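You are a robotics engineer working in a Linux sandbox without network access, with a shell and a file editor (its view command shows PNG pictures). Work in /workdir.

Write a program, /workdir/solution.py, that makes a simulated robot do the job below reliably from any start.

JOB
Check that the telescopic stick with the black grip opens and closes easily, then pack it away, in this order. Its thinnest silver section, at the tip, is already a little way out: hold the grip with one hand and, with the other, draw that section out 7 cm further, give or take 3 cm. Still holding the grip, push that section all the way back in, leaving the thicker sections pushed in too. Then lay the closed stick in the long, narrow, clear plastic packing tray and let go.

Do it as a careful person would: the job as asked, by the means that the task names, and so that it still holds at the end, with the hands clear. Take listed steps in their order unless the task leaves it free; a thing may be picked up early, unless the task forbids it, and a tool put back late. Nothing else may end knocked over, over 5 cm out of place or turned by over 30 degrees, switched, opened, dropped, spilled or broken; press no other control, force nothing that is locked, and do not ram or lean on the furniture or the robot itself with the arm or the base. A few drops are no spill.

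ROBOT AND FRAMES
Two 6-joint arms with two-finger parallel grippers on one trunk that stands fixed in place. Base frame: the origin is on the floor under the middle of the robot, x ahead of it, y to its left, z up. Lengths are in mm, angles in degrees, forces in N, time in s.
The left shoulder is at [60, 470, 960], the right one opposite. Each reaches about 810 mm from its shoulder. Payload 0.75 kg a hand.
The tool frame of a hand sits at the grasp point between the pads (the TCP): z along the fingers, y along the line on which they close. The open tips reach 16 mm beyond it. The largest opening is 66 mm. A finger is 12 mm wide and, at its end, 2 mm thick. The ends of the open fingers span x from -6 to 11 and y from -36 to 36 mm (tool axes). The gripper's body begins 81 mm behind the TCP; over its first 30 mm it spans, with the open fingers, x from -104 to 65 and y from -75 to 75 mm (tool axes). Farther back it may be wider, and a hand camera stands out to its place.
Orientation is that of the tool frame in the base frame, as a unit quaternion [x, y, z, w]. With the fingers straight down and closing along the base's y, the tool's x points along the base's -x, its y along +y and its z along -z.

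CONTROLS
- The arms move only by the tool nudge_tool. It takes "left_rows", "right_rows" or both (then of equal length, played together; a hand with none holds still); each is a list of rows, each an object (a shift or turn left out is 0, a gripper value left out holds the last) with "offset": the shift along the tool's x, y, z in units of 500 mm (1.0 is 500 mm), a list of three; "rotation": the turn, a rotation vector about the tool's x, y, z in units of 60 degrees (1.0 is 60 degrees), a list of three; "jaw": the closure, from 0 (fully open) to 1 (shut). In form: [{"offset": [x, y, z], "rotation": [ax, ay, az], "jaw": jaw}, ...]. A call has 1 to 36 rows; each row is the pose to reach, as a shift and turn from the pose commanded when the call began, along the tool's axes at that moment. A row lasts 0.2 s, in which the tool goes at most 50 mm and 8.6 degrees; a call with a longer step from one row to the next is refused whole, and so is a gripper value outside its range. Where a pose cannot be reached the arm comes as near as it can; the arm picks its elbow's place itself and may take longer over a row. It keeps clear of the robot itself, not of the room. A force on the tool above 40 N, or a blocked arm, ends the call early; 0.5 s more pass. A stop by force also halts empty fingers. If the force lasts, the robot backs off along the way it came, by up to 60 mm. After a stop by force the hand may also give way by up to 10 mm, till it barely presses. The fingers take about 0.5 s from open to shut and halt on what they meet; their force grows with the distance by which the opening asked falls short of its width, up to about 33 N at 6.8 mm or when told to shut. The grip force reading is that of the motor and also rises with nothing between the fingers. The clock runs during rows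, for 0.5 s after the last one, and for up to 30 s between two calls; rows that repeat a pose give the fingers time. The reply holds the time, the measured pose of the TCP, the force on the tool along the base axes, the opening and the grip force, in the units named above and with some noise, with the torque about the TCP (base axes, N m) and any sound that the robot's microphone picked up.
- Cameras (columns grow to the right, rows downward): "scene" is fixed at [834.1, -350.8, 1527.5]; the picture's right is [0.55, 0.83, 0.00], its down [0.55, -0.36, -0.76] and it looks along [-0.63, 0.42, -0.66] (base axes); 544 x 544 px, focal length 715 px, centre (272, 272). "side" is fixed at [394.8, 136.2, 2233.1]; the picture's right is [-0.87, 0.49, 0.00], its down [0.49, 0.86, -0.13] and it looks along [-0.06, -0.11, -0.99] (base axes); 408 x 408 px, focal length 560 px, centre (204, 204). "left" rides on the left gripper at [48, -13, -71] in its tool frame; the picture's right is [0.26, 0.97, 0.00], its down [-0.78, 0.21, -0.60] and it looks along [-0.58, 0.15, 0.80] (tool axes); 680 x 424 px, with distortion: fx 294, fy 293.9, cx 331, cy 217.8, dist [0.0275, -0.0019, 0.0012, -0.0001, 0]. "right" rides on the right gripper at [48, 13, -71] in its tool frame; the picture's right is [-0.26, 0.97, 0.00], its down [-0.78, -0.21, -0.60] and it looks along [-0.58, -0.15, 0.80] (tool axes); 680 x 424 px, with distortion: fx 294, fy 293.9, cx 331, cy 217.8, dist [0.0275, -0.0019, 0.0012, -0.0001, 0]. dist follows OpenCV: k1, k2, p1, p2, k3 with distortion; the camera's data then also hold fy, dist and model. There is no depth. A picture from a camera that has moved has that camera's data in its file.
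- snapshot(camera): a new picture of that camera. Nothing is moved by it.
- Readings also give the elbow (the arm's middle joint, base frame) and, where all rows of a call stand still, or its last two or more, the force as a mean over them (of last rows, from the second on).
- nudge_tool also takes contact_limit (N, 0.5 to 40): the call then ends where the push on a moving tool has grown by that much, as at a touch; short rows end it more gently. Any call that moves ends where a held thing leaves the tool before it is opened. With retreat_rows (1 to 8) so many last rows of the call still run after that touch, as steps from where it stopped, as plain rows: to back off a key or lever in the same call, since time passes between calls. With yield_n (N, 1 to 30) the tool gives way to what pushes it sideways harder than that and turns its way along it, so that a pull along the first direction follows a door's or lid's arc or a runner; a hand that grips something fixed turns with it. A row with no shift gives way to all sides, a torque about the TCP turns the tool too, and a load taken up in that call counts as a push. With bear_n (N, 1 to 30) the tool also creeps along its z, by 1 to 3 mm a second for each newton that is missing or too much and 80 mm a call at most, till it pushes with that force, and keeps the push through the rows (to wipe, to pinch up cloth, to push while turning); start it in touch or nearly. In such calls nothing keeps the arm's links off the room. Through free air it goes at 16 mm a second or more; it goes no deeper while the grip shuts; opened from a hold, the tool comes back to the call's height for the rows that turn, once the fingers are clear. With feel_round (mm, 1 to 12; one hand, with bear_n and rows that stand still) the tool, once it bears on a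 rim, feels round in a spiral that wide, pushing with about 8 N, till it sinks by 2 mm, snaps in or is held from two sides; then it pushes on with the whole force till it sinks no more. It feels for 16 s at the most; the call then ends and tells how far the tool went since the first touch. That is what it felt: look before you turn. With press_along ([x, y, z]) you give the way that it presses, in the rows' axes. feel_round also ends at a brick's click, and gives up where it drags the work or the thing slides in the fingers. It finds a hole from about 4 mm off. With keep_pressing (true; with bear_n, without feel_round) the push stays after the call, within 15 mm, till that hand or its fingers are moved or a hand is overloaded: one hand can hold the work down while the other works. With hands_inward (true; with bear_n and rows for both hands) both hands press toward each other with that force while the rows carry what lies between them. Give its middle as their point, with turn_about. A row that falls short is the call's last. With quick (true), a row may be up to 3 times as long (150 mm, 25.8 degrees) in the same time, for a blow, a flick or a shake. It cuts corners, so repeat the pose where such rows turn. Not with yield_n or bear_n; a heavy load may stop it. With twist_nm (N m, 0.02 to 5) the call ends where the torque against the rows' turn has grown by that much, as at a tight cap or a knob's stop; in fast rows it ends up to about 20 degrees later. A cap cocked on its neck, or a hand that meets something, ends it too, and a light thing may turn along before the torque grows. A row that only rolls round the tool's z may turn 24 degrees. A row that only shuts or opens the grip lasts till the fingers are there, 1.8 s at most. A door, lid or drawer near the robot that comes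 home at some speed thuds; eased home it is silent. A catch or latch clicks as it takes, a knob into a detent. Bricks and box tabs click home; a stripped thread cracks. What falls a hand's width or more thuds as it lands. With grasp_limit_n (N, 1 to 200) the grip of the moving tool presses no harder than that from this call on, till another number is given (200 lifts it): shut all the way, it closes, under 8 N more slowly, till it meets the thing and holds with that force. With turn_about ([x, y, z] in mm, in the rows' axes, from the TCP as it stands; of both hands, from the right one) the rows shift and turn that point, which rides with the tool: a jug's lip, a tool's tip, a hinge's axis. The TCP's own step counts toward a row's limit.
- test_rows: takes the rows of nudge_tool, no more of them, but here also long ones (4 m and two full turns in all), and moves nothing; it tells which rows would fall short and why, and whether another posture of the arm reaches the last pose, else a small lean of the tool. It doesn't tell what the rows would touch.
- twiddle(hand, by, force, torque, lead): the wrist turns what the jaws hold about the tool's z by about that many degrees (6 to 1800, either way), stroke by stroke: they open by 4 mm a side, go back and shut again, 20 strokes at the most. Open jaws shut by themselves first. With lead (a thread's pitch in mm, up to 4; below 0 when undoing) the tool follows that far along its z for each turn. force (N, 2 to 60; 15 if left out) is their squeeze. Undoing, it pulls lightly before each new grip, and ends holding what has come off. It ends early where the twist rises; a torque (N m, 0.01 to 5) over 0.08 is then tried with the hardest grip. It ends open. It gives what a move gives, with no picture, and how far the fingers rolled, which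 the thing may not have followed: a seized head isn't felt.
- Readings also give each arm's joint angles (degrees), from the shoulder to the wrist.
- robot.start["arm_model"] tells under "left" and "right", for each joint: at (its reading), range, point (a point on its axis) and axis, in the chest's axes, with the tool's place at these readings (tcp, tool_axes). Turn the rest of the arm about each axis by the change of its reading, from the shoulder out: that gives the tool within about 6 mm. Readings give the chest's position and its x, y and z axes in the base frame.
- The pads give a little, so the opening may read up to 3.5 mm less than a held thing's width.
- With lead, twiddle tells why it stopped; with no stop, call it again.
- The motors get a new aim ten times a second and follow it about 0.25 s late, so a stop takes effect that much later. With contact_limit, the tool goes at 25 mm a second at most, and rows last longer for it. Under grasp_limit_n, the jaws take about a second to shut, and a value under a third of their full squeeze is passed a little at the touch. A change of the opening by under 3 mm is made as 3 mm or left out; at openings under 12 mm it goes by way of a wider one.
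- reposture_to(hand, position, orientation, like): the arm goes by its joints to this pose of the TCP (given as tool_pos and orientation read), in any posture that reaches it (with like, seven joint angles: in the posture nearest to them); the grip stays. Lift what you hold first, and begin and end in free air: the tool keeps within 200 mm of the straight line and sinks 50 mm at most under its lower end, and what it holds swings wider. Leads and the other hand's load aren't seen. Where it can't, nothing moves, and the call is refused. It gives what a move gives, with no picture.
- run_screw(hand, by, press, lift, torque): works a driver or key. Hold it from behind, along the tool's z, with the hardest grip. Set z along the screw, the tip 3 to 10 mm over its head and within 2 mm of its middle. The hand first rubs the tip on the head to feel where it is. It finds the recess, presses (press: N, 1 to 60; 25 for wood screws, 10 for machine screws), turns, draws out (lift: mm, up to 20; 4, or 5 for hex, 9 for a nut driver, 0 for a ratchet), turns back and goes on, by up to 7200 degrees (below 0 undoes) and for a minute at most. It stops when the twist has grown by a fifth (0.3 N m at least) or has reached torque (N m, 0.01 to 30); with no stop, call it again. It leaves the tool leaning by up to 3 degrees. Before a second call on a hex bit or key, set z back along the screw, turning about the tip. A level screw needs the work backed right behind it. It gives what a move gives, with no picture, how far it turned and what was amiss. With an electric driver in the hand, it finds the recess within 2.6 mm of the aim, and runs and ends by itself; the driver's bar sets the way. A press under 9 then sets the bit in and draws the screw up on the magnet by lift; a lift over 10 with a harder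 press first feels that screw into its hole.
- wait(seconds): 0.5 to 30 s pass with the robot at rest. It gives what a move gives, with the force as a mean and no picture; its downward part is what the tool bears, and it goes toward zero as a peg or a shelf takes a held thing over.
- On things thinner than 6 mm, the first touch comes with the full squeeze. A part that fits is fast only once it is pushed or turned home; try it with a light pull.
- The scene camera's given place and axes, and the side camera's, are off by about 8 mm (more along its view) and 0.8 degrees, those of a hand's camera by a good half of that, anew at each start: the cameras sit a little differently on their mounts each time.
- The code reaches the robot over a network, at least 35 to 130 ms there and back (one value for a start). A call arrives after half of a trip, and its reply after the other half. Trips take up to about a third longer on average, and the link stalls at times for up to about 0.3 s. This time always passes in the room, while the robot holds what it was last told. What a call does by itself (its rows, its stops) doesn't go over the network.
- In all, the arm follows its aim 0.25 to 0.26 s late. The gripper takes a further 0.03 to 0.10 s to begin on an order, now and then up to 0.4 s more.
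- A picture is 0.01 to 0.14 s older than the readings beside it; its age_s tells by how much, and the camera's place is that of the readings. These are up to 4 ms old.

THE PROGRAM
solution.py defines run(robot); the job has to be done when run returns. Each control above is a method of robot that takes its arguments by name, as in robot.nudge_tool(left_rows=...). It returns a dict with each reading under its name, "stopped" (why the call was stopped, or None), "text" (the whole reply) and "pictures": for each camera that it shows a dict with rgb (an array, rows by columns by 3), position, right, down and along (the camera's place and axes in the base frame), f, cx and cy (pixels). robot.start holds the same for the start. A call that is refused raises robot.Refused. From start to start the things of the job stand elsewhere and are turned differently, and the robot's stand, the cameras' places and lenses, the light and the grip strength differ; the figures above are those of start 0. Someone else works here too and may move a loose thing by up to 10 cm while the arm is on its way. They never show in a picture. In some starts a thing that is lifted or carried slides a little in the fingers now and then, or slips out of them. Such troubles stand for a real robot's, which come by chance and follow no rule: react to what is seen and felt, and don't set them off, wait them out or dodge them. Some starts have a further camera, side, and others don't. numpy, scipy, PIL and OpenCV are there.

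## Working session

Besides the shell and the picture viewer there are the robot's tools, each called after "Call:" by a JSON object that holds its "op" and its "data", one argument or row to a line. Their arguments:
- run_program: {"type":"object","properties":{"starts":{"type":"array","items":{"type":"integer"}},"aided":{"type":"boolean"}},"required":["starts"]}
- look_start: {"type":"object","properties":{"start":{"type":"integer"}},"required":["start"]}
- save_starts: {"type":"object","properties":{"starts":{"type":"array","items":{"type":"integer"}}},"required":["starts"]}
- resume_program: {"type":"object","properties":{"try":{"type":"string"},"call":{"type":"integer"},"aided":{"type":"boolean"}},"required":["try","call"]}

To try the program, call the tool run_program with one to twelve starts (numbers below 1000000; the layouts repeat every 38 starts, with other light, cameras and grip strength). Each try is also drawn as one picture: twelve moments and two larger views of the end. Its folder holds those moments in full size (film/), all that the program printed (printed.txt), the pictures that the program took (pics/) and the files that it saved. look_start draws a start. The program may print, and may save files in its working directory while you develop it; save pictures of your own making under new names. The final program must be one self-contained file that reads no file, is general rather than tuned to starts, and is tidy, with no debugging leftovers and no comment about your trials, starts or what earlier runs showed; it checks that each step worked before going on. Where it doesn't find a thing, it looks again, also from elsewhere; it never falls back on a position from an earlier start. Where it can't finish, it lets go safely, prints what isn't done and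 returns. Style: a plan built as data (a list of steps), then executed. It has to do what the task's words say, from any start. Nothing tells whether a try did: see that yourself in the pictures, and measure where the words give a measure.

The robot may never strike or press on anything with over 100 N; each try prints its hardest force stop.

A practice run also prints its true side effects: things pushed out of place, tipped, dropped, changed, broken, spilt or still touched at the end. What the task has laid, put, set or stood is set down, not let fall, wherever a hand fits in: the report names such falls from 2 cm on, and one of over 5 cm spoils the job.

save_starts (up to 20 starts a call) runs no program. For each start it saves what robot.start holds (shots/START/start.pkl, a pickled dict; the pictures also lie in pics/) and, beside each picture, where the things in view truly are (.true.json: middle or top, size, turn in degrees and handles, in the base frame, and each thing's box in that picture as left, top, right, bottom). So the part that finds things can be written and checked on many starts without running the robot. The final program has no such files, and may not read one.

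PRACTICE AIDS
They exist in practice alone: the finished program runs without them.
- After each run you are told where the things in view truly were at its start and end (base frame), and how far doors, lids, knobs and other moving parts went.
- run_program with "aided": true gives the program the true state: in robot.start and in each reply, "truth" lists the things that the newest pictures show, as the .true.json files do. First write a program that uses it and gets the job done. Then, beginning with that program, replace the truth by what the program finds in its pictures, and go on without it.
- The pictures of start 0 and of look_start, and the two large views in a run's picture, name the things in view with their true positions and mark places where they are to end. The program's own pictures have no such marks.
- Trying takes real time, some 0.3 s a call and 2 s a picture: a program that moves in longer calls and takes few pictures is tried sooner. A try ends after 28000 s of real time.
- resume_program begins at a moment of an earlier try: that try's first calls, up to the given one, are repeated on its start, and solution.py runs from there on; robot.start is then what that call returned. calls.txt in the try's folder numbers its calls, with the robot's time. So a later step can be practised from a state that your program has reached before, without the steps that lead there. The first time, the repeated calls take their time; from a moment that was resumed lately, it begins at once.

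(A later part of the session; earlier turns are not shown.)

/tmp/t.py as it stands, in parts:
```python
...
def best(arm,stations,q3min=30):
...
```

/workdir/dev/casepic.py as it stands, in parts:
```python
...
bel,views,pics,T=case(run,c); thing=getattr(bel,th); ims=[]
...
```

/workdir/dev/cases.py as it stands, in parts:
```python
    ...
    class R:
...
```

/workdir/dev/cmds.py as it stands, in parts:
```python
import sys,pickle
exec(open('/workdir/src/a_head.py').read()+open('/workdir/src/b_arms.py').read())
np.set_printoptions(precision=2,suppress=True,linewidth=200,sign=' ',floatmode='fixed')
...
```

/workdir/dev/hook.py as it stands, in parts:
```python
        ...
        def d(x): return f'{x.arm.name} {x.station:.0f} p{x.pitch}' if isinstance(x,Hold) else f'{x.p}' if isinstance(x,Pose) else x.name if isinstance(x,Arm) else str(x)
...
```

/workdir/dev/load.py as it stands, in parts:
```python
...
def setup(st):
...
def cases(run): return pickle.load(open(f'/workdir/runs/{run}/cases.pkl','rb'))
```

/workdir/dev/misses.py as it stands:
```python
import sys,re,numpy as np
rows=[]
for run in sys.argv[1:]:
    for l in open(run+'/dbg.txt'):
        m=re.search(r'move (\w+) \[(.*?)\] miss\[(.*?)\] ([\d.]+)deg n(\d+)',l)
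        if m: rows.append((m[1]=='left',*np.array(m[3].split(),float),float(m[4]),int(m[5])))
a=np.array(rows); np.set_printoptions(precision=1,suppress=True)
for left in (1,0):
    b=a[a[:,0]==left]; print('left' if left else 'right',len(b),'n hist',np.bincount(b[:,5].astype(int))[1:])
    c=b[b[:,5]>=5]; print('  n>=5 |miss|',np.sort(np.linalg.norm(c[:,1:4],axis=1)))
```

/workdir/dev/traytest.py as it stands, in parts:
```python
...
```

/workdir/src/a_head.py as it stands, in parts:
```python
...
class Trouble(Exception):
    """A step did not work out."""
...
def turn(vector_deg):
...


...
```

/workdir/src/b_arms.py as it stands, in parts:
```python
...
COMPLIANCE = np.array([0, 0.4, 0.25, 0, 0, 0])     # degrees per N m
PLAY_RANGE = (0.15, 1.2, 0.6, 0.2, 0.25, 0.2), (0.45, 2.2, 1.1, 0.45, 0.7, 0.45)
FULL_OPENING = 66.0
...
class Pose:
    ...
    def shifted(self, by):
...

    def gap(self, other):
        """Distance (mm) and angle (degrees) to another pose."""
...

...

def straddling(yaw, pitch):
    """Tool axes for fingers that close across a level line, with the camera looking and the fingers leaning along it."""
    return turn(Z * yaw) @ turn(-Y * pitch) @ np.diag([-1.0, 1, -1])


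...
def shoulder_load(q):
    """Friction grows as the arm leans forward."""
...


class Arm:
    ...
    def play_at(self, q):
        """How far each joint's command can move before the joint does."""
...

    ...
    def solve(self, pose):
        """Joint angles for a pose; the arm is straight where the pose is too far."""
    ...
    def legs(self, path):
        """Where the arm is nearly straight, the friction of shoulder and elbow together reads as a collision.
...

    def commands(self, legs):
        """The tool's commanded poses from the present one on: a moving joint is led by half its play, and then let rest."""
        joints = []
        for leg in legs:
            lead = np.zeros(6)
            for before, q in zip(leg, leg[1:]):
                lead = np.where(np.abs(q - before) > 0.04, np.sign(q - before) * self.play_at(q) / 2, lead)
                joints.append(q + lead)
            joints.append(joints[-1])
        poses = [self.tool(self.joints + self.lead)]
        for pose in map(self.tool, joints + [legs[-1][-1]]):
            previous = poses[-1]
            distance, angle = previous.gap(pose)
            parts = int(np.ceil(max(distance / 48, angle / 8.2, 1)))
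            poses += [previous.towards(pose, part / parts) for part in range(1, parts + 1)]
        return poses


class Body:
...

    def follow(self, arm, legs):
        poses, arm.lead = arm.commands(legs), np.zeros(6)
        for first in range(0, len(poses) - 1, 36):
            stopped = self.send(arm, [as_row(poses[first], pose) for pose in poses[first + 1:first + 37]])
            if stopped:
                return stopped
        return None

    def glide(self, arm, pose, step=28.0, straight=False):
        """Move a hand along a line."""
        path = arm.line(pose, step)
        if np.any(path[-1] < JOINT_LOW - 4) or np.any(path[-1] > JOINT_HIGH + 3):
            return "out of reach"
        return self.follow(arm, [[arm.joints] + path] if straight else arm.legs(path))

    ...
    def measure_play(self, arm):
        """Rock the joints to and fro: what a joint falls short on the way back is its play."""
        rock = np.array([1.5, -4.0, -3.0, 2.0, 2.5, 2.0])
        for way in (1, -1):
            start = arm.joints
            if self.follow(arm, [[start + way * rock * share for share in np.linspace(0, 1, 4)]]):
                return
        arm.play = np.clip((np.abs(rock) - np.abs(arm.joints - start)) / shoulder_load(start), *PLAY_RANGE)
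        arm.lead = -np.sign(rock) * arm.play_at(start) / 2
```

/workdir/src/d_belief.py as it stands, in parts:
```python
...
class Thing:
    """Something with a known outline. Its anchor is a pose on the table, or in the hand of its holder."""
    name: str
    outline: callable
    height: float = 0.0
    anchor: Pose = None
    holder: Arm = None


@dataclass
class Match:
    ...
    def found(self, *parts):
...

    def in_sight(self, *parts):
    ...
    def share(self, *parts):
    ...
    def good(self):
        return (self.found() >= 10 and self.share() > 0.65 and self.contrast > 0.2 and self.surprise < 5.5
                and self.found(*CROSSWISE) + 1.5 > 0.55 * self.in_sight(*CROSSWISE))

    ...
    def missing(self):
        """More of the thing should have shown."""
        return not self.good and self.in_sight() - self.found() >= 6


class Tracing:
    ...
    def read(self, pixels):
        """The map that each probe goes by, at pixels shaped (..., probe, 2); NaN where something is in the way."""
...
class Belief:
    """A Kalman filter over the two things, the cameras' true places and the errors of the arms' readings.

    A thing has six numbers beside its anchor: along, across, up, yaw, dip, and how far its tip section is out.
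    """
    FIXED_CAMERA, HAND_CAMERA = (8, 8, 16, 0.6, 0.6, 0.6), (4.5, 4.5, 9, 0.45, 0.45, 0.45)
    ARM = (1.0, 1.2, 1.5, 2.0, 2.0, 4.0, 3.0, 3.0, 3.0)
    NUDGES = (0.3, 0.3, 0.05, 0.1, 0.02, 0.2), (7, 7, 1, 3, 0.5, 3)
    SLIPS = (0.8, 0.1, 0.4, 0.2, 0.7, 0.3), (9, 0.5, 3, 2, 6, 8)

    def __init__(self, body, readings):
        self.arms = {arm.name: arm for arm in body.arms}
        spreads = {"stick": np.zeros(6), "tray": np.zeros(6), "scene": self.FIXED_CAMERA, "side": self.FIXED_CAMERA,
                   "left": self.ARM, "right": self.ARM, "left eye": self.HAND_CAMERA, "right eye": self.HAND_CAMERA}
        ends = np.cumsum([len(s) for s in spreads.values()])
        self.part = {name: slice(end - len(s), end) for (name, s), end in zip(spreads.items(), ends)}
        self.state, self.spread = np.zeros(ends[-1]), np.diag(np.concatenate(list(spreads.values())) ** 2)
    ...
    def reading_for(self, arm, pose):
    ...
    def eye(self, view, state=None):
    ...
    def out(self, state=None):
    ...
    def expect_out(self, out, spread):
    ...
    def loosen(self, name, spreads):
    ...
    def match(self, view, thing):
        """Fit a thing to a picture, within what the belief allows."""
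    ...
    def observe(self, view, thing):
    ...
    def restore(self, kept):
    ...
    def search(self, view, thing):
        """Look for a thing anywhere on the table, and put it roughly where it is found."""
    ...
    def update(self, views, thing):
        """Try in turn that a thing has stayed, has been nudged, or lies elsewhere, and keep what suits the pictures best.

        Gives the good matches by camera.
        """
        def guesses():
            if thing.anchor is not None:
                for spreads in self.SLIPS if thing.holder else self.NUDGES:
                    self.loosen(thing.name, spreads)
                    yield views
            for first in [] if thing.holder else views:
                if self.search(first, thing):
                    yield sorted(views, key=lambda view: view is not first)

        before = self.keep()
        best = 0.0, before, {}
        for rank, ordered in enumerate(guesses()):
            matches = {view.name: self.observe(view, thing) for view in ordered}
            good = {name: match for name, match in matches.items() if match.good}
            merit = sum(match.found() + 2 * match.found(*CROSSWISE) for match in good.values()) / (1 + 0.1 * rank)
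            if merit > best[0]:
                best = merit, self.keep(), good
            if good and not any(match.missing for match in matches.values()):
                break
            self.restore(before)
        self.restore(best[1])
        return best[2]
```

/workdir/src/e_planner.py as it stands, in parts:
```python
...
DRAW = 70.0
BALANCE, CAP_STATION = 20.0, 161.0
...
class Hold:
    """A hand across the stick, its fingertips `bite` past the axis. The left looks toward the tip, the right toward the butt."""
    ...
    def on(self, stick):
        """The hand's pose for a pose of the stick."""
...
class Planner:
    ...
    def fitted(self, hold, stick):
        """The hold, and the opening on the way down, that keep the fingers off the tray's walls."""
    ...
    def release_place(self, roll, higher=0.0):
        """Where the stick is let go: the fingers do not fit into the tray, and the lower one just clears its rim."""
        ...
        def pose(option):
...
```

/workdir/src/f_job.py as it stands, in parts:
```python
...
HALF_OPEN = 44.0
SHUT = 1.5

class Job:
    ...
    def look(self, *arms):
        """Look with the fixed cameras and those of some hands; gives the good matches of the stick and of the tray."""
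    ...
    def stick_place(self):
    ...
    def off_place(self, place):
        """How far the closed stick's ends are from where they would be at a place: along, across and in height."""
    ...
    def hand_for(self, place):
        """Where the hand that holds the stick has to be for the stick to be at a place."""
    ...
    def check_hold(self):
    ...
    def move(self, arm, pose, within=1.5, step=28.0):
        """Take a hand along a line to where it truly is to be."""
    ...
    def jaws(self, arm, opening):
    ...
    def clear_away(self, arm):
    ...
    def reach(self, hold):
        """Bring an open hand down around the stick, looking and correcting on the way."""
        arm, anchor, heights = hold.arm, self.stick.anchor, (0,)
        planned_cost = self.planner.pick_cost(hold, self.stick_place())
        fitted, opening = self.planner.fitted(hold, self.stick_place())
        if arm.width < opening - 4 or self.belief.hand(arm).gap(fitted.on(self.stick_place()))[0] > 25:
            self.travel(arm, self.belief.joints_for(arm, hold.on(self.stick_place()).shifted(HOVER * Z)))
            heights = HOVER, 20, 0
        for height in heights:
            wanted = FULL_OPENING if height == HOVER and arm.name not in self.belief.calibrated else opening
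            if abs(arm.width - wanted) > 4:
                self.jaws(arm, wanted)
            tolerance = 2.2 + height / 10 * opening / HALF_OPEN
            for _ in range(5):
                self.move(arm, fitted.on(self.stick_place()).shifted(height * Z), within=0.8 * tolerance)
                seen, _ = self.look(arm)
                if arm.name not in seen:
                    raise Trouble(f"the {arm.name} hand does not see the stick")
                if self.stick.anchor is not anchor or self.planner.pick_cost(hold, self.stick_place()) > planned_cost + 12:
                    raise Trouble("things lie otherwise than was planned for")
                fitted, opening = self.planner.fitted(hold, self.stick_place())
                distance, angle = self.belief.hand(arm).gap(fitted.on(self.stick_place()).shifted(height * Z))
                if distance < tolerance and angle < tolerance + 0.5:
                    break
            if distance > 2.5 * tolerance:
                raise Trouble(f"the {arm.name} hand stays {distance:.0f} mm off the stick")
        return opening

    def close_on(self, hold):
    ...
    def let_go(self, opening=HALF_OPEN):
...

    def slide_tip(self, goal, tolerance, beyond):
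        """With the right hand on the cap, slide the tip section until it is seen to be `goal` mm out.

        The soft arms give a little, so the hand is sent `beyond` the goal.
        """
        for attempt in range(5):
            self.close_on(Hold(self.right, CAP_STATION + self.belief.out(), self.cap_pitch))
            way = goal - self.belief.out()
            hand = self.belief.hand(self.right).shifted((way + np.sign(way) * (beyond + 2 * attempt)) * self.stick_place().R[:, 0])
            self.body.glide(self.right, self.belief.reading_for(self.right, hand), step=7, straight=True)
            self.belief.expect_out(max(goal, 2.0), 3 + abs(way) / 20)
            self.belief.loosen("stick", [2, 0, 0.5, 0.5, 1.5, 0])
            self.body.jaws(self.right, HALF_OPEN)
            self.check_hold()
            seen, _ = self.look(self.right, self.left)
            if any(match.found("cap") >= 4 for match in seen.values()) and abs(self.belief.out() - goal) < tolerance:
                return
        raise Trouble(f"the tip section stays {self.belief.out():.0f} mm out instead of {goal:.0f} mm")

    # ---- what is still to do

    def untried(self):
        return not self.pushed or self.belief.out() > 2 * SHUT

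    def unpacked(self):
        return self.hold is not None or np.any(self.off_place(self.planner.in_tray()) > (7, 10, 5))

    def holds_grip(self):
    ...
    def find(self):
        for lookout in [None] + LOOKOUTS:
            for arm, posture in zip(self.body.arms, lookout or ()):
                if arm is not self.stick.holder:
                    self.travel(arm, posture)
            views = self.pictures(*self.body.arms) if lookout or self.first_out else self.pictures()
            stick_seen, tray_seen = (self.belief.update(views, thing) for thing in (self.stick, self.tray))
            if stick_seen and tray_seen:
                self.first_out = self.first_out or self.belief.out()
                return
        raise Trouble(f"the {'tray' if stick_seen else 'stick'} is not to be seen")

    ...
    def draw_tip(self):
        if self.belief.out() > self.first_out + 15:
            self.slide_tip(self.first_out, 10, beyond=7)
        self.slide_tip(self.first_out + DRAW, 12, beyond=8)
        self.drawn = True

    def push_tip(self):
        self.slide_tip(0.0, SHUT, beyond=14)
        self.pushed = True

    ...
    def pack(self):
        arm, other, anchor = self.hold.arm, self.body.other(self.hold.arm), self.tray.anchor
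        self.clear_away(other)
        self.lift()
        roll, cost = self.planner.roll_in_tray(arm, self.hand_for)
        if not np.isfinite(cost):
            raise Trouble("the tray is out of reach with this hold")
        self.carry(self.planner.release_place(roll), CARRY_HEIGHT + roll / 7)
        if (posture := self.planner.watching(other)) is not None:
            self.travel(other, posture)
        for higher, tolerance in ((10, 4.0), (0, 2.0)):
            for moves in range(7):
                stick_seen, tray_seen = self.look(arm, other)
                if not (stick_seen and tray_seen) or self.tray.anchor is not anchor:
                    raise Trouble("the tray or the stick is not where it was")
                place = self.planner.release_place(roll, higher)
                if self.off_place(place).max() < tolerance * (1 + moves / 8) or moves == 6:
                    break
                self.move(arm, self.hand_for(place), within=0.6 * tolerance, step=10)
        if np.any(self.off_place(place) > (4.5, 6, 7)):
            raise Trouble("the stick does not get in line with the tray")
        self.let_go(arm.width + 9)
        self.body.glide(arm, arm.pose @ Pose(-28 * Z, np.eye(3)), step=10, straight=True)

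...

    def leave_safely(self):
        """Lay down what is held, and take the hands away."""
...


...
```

```bash
cd /workdir && cat > dev/resid.py <<'E'
exec(open('/workdir/dev/load.py').read())
import re
np.set_printoptions(precision=2,suppress=True,linewidth=200,sign=' ',floatmode='fixed')
for run in sys.argv[1:]:
  log=pickle.load(open(f'{run}/log.pkl','rb')); txt=open(run+'/dbg.txt').read(); m=re.search(r'play \[(.*?)\] \[(.*?)\]',txt)
  first=int(re.search(r'== find #(\d+)',txt)[1])
  for hi,h in enumerate(('left','right')):
    B,bel=setup(log[0][-1]); arm=getattr(B,h); cmd=arm.pose; D=[]; prev=np.zeros(6)
    for i,(n,k,r) in enumerate(log):
        if h+'_tool_pos' not in r: continue
        q0=arm.joints; arm.read(r); rows=k.get(h+'_rows')
        if rows:
            c0=arm.solve(cmd); cmd=cmd@Pose(np.array(rows[-1]['offset'])*500.,turn(np.array(rows[-1]['rotation'])*60.))
            if r['stopped']: cmd=arm.pose; prev*=0; continue
            if 'jaw' in rows[-1] or i<=first: continue
            asked=arm.solve(cmd)-c0
            D.append((q0[1],asked,(arm.joints-q0-asked)*np.sign(asked),np.sign(asked)!=prev)); prev=np.sign(asked)
    print(run[5:],h,'play',m[1+hi])
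    for j in (1,2,4):
        s=''
        for lo,hi2 in ((-90,25),(25,44),(44,90)):
            v=[d[2][j] for d in D if lo<=d[0]<hi2 and .15<abs(d[1][j])<3 and d[3][j]]
            s+=f' q1<{hi2}: n{len(v):3d} '+(f'{np.mean(v):5.2f}±{np.std(v):.2f}' if v else ' '*10)
        print('   joint',j,s)
E
python dev/resid.py runs/013_start*
```

```text
013_start2 left play 0.2 2.1 0.6 0.2 0.2 0.5
   joint 1  q1<25: n  0            q1<44: n 23  0.55±0.54 q1<90: n  0           
   joint 2  q1<25: n  0            q1<44: n 24  0.26±0.69 q1<90: n  0           
   joint 4  q1<25: n  0            q1<44: n 19  0.22±0.47 q1<90: n  0           
013_start2 right play 0.3 1.7 0.9 0.4 0.2 0.2
   joint 1  q1<25: n  3  0.03±0.36 q1<44: n  3 -0.04±0.15 q1<90: n  9  0.16±0.59
   joint 2  q1<25: n  2 -0.02±0.00 q1<44: n  2  0.16±0.10 q1<90: n  8  0.05±0.92
   joint 4  q1<25: n  3  0.15±0.25 q1<44: n  2 -0.16±0.01 q1<90: n  7 -0.17±0.33
013_start29 left play 0.2 1.4 0.6 0.3 0.2 0.2
   joint 1  q1<25: n  0            q1<44: n  6 -0.04±0.36 q1<90: n 18 -0.28±0.36
   joint 2  q1<25: n  0            q1<44: n 14  0.48±0.53 q1<90: n 34  0.11±0.68
   joint 4  q1<25: n  0            q1<44: n 13  0.27±0.44 q1<90: n 35  0.02±0.41
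013_start29 right play 0.5 1.6 0.9 0.2 0.2 0.4
   joint 1  q1<25: n  2 -0.66±0.04 q1<44: n  6 -0.17±0.20 q1<90: n  5 -0.04±0.30
   joint 2  q1<25: n  3  0.01±0.41 q1<44: n  7  0.35±0.34 q1<90: n  8  0.40±0.30
   joint 4  q1<25: n  2  0.15±0.47 q1<44: n  7  0.09±0.23 q1<90: n  7  0.13±0.18
013_start33 left play 0.3 2.  0.6 0.3 0.2 0.3
   joint 1  q1<25: n  0            q1<44: n 20  0.31±0.44 q1<90: n 30  0.13±0.63
   joint 2  q1<25: n  0            q1<44: n 17  0.16±0.42 q1<90: n 35  0.15±1.12
   joint 4  q1<25: n  0            q1<44: n 16  0.00±0.31 q1<90: n 37  0.07±0.57
013_start33 right play 0.1 1.8 0.6 0.5 0.2 0.2
   joint 1  q1<25: n  5 -0.01±0.41 q1<44: n 18  0.18±0.24 q1<90: n  0           
   joint 2  q1<25: n  4  0.61±0.40 q1<44: n 17  0.11±0.44 q1<90: n  0           
   joint 4  q1<25: n  4  0.49±0.26 q1<44: n 12  0.06±0.40 q1<90: n  2  0.45±0.09
```

```bash
cd /workdir && python - <<'E'
def sub(p,a,b):
    s=open(p).read(); assert a in s,(p,a); open(p,'w').write(s.replace(a,b))
p='src/b_arms.py'
sub(p,"PLAY_RANGE = (0.15, 1.2, 0.6, 0.2, 0.25, 0.2), (0.45, 2.2, 1.1, 0.45, 0.7, 0.45)","USUAL_PLAY = np.array([0.25, 1.7, 0.65, 0.3, 0.2, 0.3])")
sub(p,"    def commands(self, legs):","    def commands(self, legs, vigour):")
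sub(p,"np.sign(q - before) * self.play_at(q) / 2, lead)","np.sign(q - before) * vigour * self.play_at(q) / 2, lead)")
sub(p,'''    def follow(self, arm, legs):
        poses, arm.lead = arm.commands(legs), np.zeros(6)''','''    def follow(self, arm, legs, vigour=1.0):
        poses, arm.lead = arm.commands(legs, vigour), np.zeros(6)''')
sub(p,"def glide(self, arm, pose, step=28.0, straight=False):","def glide(self, arm, pose, step=28.0, straight=False, vigour=1.0):")
sub(p,"if straight else arm.legs(path))","if straight else arm.legs(path), vigour)")
sub(p,'''        for _ in range(5):
            stopped = self.glide(arm, pose, step)
            distance, angle = arm.pose.gap(pose)
            if stopped or (distance < within and angle < 0.45 * within):
                break
''','''        for vigour in (0.9, 0.8, 0.8, 0.7, 0.7):
            stopped = self.glide(arm, pose, step, vigour=vigour)
            if stopped or (off_by(arm.pose, pose) < within and arm.pose.gap(pose)[1] < 0.45 * within):
                break
''')
sub(p,"arm.play = np.clip((np.abs(rock) - np.abs(arm.joints - start)) / shoulder_load(start), *PLAY_RANGE)",
"measured = (np.abs(rock) - np.abs(arm.joints - start)) / shoulder_load(start)\n        arm.play = (USUAL_PLAY + np.clip(measured, 0.5 * USUAL_PLAY, 1.6 * USUAL_PLAY)) / 2")
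sub(p,"def straddling(",'''def off_by(pose, goal):
    """The distance between two poses, in which height counts for less."""
    return np.linalg.norm((goal.p - pose.p) * [1, 1, 0.7])


def straddling(''')
p='src/d_belief.py'
sub(p,"    holder: Arm = None\n","    holder: Arm = None\n    lost: bool = True\n")
sub(p,"self.found() >= 10 and self.share() > 0.65","self.found() >= 8 and self.share() > 0.65")
sub(p,'''        return not self.good and self.in_sight() - self.found() >= 6''','''        return (not self.good and self.in_sight() - self.found() >= 6) or (self.in_sight("cap") >= 6 and self.share("cap") < 0.3)''')
sub(p,"(9, 0.5, 3, 2, 6, 8)","(9, 0.5, 3, 2, 6, 8), (3, 0.3, 1, 1, 2, 45)")
sub(p,'''        best = 0.0, before, {}
        for rank, ordered in enumerate(guesses()):
            matches = {view.name: self.observe(view, thing) for view in ordered}
''','''        best = 0.0, before, {}
        for rank, ordered in enumerate(guesses()):
            matches = {view.name: self.observe(view, thing) for view in ordered}
            missing = any(match.missing for match in matches.values())
            thing.lost |= missing and rank == 0
''')
sub(p,"if good and not any(match.missing for match in matches.values()):","if good and not missing:")
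sub(p,"        self.restore(best[1])\n","        self.restore(best[1])\n        thing.lost &= not best[2]\n")
sub(p,"        Gives the good matches by camera.\n","        Gives the good matches by camera. A thing that is merely hidden does not count as lost.\n")
p='src/f_job.py'
s=open(p).read()
old=s[s.index("    def slide_tip("):s.index("    # ---- what is still to do")]
new='''    def slide_tip(self, goal, tolerance, press=0.0):
        """With the right hand on the cap, slide the tip section until it is seen to be `goal` mm out.

        The soft arms give, so the hand is sent beyond the goal; to `press` it home, that much farther and back.
        """
        give = 9.0
        for _ in range(4):
            self.close_on(Hold(self.right, CAP_STATION + self.belief.out(), self.cap_pitch))
            distance = goal - self.belief.out()
            way = -1 if press else np.sign(distance)
            for shift in [distance + way * (give + press)] + [press] * bool(press):
                hand = self.belief.hand(self.right).shifted(shift * self.stick_place().R[:, 0])
                self.body.glide(self.right, self.belief.reading_for(self.right, hand), step=7, straight=True)
            self.belief.expect_out(max(goal, 1.0), 3 + abs(distance) / 20)
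            self.belief.loosen("stick", [2, 0, 0.5, 0.5, 1.5, 0])
            self.body.jaws(self.right, HALF_OPEN)
            self.check_hold()
            seen, _ = self.look(self.right, self.left)
            if any(match.found("cap") >= 4 for match in seen.values()) and abs(self.belief.out() - goal) < tolerance:
                return
            give += np.clip(way * (goal - self.belief.out()), 3, 12)
        raise Trouble(f"the tip section stays {self.belief.out():.0f} mm out instead of {goal:.0f} mm")

'''
sub(p,old,new)
sub(p,"self.slide_tip(self.first_out, 10, beyond=7)","self.slide_tip(self.first_out, 10)")
sub(p,"self.slide_tip(self.first_out + DRAW, 12, beyond=8)","self.slide_tip(self.first_out + DRAW, 12)")
sub(p,"self.slide_tip(0.0, SHUT, beyond=14)","self.slide_tip(0.0, SHUT, press=16)")
sub(p,"SHUT = 1.5","SHUT = 1.8")
sub(p,'''                distance, angle = self.belief.hand(arm).gap(fitted.on(self.stick_place()).shifted(height * Z))
                if distance < tolerance and angle < tolerance + 0.5:''','''                hand, goal = self.belief.hand(arm), fitted.on(self.stick_place()).shifted(height * Z)
                distance = off_by(hand, goal)
                if distance < tolerance and hand.gap(goal)[1] < tolerance + 0.5:''')
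sub(p,'''        raise Trouble(f"the {'tray' if stick_seen else 'stick'} is not to be seen")''','''        if not stick_seen or self.tray.lost:
            raise Trouble(f"the {'tray' if stick_seen else 'stick'} is not to be seen")''')
s=open(p).read()
old=s[s.index("        for higher, tolerance in ((10, 4.0), (0, 2.0)):"):s.index("    def leave_safely")]
new='''        for higher, tolerance in ((10, (3.0, 3.5, 6.0)), (0, (2.5, 3.0, 4.0))):
            for moves in range(7):
                stick_seen, _ = self.look(arm, other)
                if not stick_seen or self.tray.lost or self.tray.anchor is not anchor:
                    raise Trouble("the tray or the stick is not where it was")
                place = self.planner.release_place(roll, higher)
                if np.all(self.off_place(place) / tolerance < 1 + moves / 10) or moves == 6:
                    break
                self.move(arm, self.hand_for(place), within=0.8 * tolerance[0], step=10)
        if np.any(self.off_place(place) > (4.5, 6, 7)):
            raise Trouble("the stick does not get in line with the tray")
        self.let_go(arm.width + 9)
        self.body.glide(arm, arm.pose @ Pose(-28 * Z, np.eye(3)), step=10, straight=True)
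        self.look(arm, other)

    def check(self):
        for arm in (self.right, self.left):
            self.clear_away(arm)
        self.find()
        if self.unpacked() or self.untried():
            raise Trouble("the stick does not lie closed in the tray")

'''
sub(p,old,new)
E
dev/build.sh dev/trace.py dev/hook.py
```

```text
1392 solution.py
```

Call:
{"op": "run_program", "data": {
  "starts": [2,29,33,10],
  "aided": true
}}

```text
start 2: the program ran to its end; ended at 147 s after 144 calls; force stops 0; side effects: none; picture: runs/014_start2/film.png
truly, at the start (base frame, mm): telescopic stick middle [456.0, 88.0, 940.0], turned -79.0 degrees; stick tip section middle [442.0, 13.0, 940.0], slid to 35.0 (shut 0.0, open 218.0); clear packing tray middle [612.0, -89.0, 937.0], turned -92.0 degrees; stick fourth section middle [452.0, 68.0, 940.0], slid to 0.0 (shut 0.0, open 218.0); stick third section middle [453.0, 72.0, 940.0], slid to 0.0 (shut 0.0, open 218.0); stick second section middle [454.0, 76.0, 940.0], slid to 0.0 (shut 0.0, open 218.0); stick first section middle [454.0, 80.0, 940.0], slid to 0.0 (shut 0.0, open 218.0); microphone mute switch middle [319.0, 354.0, 1250.0], slid to 0.0 (shut 0.0, open 10.0); foam windscreen middle [248.0, 332.0, 1300.0], turned 72.0 degrees; microphone middle [286.0, 362.0, 1254.0], turned to 0.0 degrees (shut 0.0, open 25.0); wrist cord middle [546.0, 230.0, 932.0]; zip case lid middle [512.0, 305.0, 945.0], turned to 167.3 degrees (shut 0.0, open 178.0); lid pocket cord middle [516.0, 307.0, 950.0]; white charging lead middle [495.0, 325.0, 940.0]; lid pocket cord middle [532.0, 308.0, 950.0]; lid pocket cord middle [545.0, 310.0, 950.0]
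truly, at the end (base frame, mm): telescopic stick middle [614.0, -72.0, 945.0], turned 178.0 degrees; stick tip section middle [613.0, -114.0, 945.0], slid to 0.0 (shut 0.0, open 218.0); clear packing tray middle [612.0, -89.0, 937.0], turned -92.0 degrees; stick fourth section middle [614.0, -93.0, 945.0], slid to 0.0 (shut 0.0, open 218.0); stick third section middle [614.0, -89.0, 945.0], slid to 0.0 (shut 0.0, open 218.0); stick second section middle [614.0, -85.0, 945.0], slid to 0.0 (shut 0.0, open 218.0); stick first section middle [614.0, -81.0, 945.0], slid to 0.0 (shut 0.0, open 218.0); mirror tip middle [695.0, -225.0, 952.0], turned 68.0 degrees; magnet tip middle [710.0, -180.0, 956.0], turned 63.0 degrees; hook tip middle [695.0, -135.0, 960.0], turned 59.0 degrees; inspection camera middle [680.0, 39.0, 943.0], turned 98.0 degrees; practice drain pipe middle [748.0, -540.0, 990.0], turned 90.0 degrees
truly, parts that move: stick tip section slides from 0 (shut) to 218 (open) mm: 35 at the start, -0 to 105.4 on the way, 0 at the end; stick fourth section slides from 0 (shut) to 218 (open) mm: 0 at the start, 0 to 0.6 on the way, 0 at the end; stick third section slides from 0 (shut) to 218 (open) mm: 0 at the start, 0 to 0.5 on the way, 0 at the end; stick second section slides from 0 (shut) to 218 (open) mm: 0 at the start, 0 to 0.5 on the way, 0 at the end; stick first section slides from 0 (shut) to 218 (open) mm: 0 at the start, 0 to 0.4 on the way, 0 at the end; microphone mute switch slides from 0 (shut) to 10 (open) mm: 0 at the start, 0 to 0 on the way, 0 at the end; microphone turns from 0 (shut) to 25 (open) degrees: 0 at the start, 0 to 0 on the way, 0 at the end; zip case lid turns from 0 (shut) to 178 (open) degrees: 167.3 at the start, 167.3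 to 167.4 on the way, 167.4 at the end
The stick has been opened and closed, and lies in the tray.

start 29: the program ran to its end; ended at 172 s after 168 calls; force stops 0; side effects: none; picture: runs/014_start29/film.png
truly, at the start (base frame, mm): telescopic stick middle [506.0, 188.0, 940.0], turned -79.0 degrees; stick tip section middle [492.0, 113.0, 940.0], slid to 35.0 (shut 0.0, open 218.0); clear packing tray middle [672.0, 69.0, 937.0], turned 90.0 degrees; foam windscreen middle [298.0, 432.0, 1300.0], turned 72.0 degrees; microphone middle [336.0, 462.0, 1254.0], turned to 0.0 degrees (shut 0.0, open 25.0); wrist cord middle [596.0, 330.0, 932.0]; zip case lid middle [562.0, 405.0, 945.0], turned to 167.3 degrees (shut 0.0, open 178.0); lid pocket cord middle [566.0, 407.0, 950.0]; white charging lead middle [545.0, 425.0, 940.0]; lid pocket cord middle [582.0, 408.0, 950.0]; lid pocket cord middle [595.0, 410.0, 950.0]; quick start card middle [596.0, 410.0, 943.0], turned 95.0 degrees; lid pocket cord middle [608.0, 411.0, 950.0]; small white plug middle [604.0, 421.0, 944.0], turned 95.0 degrees; big white plug middle [599.0, 435.0, 941.0], turned 95.0 degrees; zip case middle [554.0, 492.0, 940.0], turned 95.0 degrees
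truly, at the end (base frame, mm): telescopic stick middle [670.0, 84.0, 944.0], turned 180.0 degrees; stick tip section middle [670.0, 43.0, 944.0], slid to 0.0 (shut 0.0, open 218.0); clear packing tray middle [672.0, 69.0, 937.0], turned 90.0 degrees; mirror tip middle [745.0, -125.0, 952.0], turned 68.0 degrees; practice wall middle [560.0, -660.0, 1080.0], turned 90.0 degrees; magnet tip middle [760.0, -80.0, 956.0], turned 63.0 degrees; practice drain pipe middle [798.0, -440.0, 990.0], turned 90.0 degrees; hook tip middle [745.0, -35.0, 960.0], turned 59.0 degrees
truly, parts that move: stick tip section slides from 0 (shut) to 218 (open) mm: 35 at the start, -0 to 96.2 on the way, 0 at the end; microphone turns from 0 (shut) to 25 (open) degrees: 0 at the start, 0 to 0 on the way, 0 at the end; zip case lid turns from 0 (shut) to 178 (open) degrees: 167.3 at the start, 167.3 to 167.4 on the way, 167.4 at the end; viewer power button slides from 0 (shut) to 2 (open) mm: -0 at the start, -0 to -0 on the way, -0 at the end; stick first section slides from 0 (shut) to 218 (open) mm: 0 at the start, 0 to 0.5 on the way, 0 at the end; stick second section slides from 0 (shut) to 218 (open) mm: 0 at the start, 0 to 0.5 on the way, 0 at the end; stick third section slides from 0 (shut) to 218 (open) mm: 0 at the start, 0 to 0.5 on the way, 0 at the end; stick fourth section slides from 0 (shut) to 218 (open) mm: 0 at the start, 0 to 0.6 on the way, 0 at the end
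The stick has been opened and closed, and lies in the tray.

start 33: the program ran to its end; ended at 171 s after 164 calls; force stops 0; side effects: none; picture: runs/014_start33/film.png
truly, at the start (base frame, mm): telescopic stick middle [506.0, 238.0, 940.0], turned -79.0 degrees; stick tip section middle [492.0, 163.0, 940.0], slid to 35.0 (shut 0.0, open 218.0); clear packing tray middle [638.0, 58.0, 937.0], turned -86.0 degrees; stick second section middle [504.0, 226.0, 940.0], slid to 0.0 (shut 0.0, open 218.0); stick first section middle [504.0, 230.0, 940.0], slid to 0.0 (shut 0.0, open 218.0); wrist cord middle [596.0, 380.0, 932.0]; zip case lid middle [562.0, 455.0, 945.0], turned to 167.3 degrees (shut 0.0, open 178.0); lid pocket cord middle [566.0, 457.0, 950.0]; white charging lead middle [545.0, 475.0, 940.0]; lid pocket cord middle [582.0, 458.0, 950.0]; lid pocket cord middle [595.0, 460.0, 950.0]; quick start card middle [596.0, 460.0, 943.0], turned 95.0 degrees; lid pocket cord middle [608.0, 461.0, 950.0]; small white plug middle [604.0, 471.0, 944.0], turned 95.0 degrees
truly, at the end (base frame, mm): telescopic stick middle [635.0, 74.0, 944.0], turned -176.0 degrees; stick tip section middle [638.0, 32.0, 944.0], slid to 0.0 (shut 0.0, open 218.0); clear packing tray middle [637.0, 58.0, 937.0], turned -86.0 degrees; practice wall middle [560.0, -610.0, 1080.0], turned 90.0 degrees; mirror tip middle [745.0, -75.0, 952.0], turned 68.0 degrees; practice drain pipe middle [798.0, -390.0, 990.0], turned 90.0 degrees; stick third section middle [636.0, 57.0, 944.0], slid to 0.0 (shut 0.0, open 218.0); stick second section middle [636.0, 61.0, 944.0], slid to 0.0 (shut 0.0, open 218.0); stick first section middle [635.0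, 65.0, 944.0], slid to 0.0 (shut 0.0, open 218.0)
truly, parts that move: stick tip section slides from 0 (shut) to 218 (open) mm: 35 at the start, -0 to 103.5 on the way, 0 at the end; stick second section slides from 0 (shut) to 218 (open) mm: 0 at the start, 0 to 0.5 on the way, 0 at the end; stick first section slides from 0 (shut) to 218 (open) mm: 0 at the start, 0 to 0.4 on the way, 0 at the end; zip case lid turns from 0 (shut) to 178 (open) degrees: 167.3 at the start, 167.3 to 167.3 on the way, 167.3 at the end; camera power button slides from 0 (shut) to 2 (open) mm: -0 at the start, -0 to -0 on the way, -0 at the end; camera light button slides from 0 (shut) to 2 (open) mm: -0 at the start, -0 to -0 on the way, -0 at the end; stick fourth section slides from 0 (shut) to 218 (open) mm: 0 at the start, 0 to 0.6 on the way, 0 at the end; stick third section slides from 0 (shut) to 218 (open) mm: 0 at the start, 0 to 0.5 on the way, 0 at the end
The stick has been opened and closed, and lies in the tray.

start 10: the program ran to its end; ended at 217 s after 188 calls; force stops 0; side effects: none; picture: runs/014_start10/film.png
truly, at the start (base frame, mm): telescopic stick middle [456.0, 188.0, 940.0], turned -79.0 degrees; stick tip section middle [442.0, 113.0, 940.0], slid to 35.0 (shut 0.0, open 218.0); clear packing tray middle [610.0, 137.0, 937.0], turned 92.0 degrees; microphone lead middle [355.0, 615.0, 1211.0]; microphone middle [286.0, 462.0, 1254.0], turned to 0.0 degrees (shut 0.0, open 25.0); microphone bracket middle [301.0, 541.0, 1335.0], turned to 0.0 degrees (shut 0.0, open -25.0); boom lock knob middle [326.0, 591.0, 1367.0], turned to 0.0 degrees (shut 0.0, open 120.0); warranty card middle [397.0, 555.0, 930.0], turned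 107.0 degrees; specification leaflet middle [436.0, 599.0, 931.0], its own corners [[501.0, 542.0, 930.0], [502.0, 557.0, 931.0], [363.0, 570.0, 931.0], [362.0, 555.0, 931.0]], 57% lying open; foam windscreen middle [248.0, 432.0, 1300.0], turned 72.0 degrees; stick fourth section middle [452.0, 168.0, 940.0], slid to 0.0 (shut 0.0, open 218.0); stick third section middle [453.0, 172.0, 940.0], slid to 0.0 (shut 0.0, open 218.0); camera box middle [549.0, 740.0, 976.0], turned -1.0 degrees; upper boom arm middle [459.0, 841.0, 1347.0], turned to 0.0 degrees (shut 0.0, open -30.0); zip case middle [504.0, 492.0, 940.0], turned 95.0 degrees; case zip middle [554.0, 546.0, 948.0], slid to 0.0 (shut 104.0, open 0.0)
truly, at the end (base frame, mm): telescopic stick middle [613.0, 155.0, 945.0], turned 3.0 degrees; stick tip section middle [615.0, 113.0, 945.0], slid to 0.0 (shut 0.0, open 218.0); clear packing tray middle [609.0, 137.0, 937.0], turned 92.0 degrees; mirror tip middle [695.0, -125.0, 952.0], turned 68.0 degrees; magnet tip middle [710.0, -80.0, 956.0], turned 63.0 degrees; practice drain pipe middle [748.0, -440.0, 990.0], turned 90.0 degrees; practice wall middle [510.0, -660.0, 1080.0], turned 90.0 degrees; hook tip middle [695.0, -35.0, 960.0], turned 59.0 degrees; practice wall hatch middle [570.0, -658.0, 1014.0], turned to 0.0 degrees (shut 0.0, open 130.0)
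truly, parts that move: stick tip section slides from 0 (shut) to 218 (open) mm: 35 at the start, -0 to 103.3 on the way, 0 at the end; microphone turns from 0 (shut) to 25 (open) degrees: 0 at the start, 0 to 0 on the way, 0 at the end; microphone bracket turns from 0 (shut) to -25 (open) degrees: 0 at the start, 0 to 0 on the way, 0 at the end; boom lock knob turns from 0 (shut) to 120 (open) degrees: 0 at the start, 0 to 0 on the way, 0 at the end; stick fourth section slides from 0 (shut) to 218 (open) mm: 0 at the start, 0 to 0.6 on the way, 0 at the end; stick third section slides from 0 (shut) to 218 (open) mm: 0 at the start, 0 to 0.5 on the way, 0 at the end; upper boom arm turns from 0 (shut) to -30 (open) degrees: 0 at the start, 0 to 0 on the way, 0 at the end; case zip slides from 104 (shut) to 0 (open) mm: 0 at the start, 0 to 0 on the way, 0 at the end
The stick has been opened and closed, and lies in the tray.
```

```bash
cd /workdir && cat > dev/summ.py <<'E'
import sys,re,glob,numpy as np
np.set_printoptions(precision=1,suppress=True,linewidth=200)
for d in [d for a in sys.argv[1:] for d in sorted(glob.glob(f'/workdir/runs/{a}*'))]:
    L=open(d+'/dbg.txt').read().split('\n'); txt='\n'.join(L)
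    holds=[re.sub(r'.*close_on (\w)\w+ (\S+) (\S+)',r'\1\2\3',l) for l in L if 'close_on' in l]
    def T(l):
        m=re.search(r'\|T \[(.*?)\] yaw(\S+)',l); return m and (np.array(m[1].split(),float),float(m[2]))
    k=[i for i,l in enumerate(L) if 'let_go' in l]; rel=''
    if k:
        s=[l for l in L[:k[-1]] if re.match(r'   #\d+ stick',l)][-1]; t=[T(l) for l in L[:k[-1]] if re.match(r'   #\d+ tray',l) and T(l)]
        if T(s) and t:
            a=np.radians(t[-1][1]); u=np.array([np.cos(a),np.sin(a),0]); u*=-np.sign(u[1]); v=T(s)[0]-t[-1][0]
            rel=f'rel along{v@u+17:.1f} across{v@np.cross([0,0,1],u):.1f} drop{T(s)[0][2]-945:.0f}'
    miss=[np.linalg.norm(np.array(m.split(),float)) for m in re.findall(r'miss\[(.*?)\]',txt)]
    f=re.findall(r'force ([\d.]+)',txt)
    print(d.split('/')[-1],'side' if 'side:' in txt else 'NOSIDE',f'F{f[0] if f else 0}',' '.join(holds),rel,f'maxmiss{max(miss+[0]):.0f}',re.findall(r'cal(\[.*?\])',txt)[-1].replace("'",''),'stops',txt.count('!!'))
    for l in L:
        if l.startswith(('Setback','Not done','Trace')): print('    ',l[:150])
E
python dev/summ.py 014; nproc
```

```text
014_start10 side F23.5 l60p-10 r90p20 l-12p24 r195p16 r264p16 rel along-1.1 across-3.4 drop11 maxmiss7 [left, right] stops 0
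014_start2 side F21.2 l-28p0 r196p32 r267p32 r60p32 rel along-1.1 across1.4 drop13 maxmiss6 [left, right] stops 0
014_start29 side F24.9 l-20p-10 r90p32 l-28p32 r196p16 r258p16 rel along1.0 across-1.0 drop13 maxmiss7 [left, right] stops 0
014_start33 side F33.0 l90p0 r118p32 l-28p32 r196p16 r265p16 rel along1.0 across0.1 drop10 maxmiss4 [left, right] stops 0
2
```

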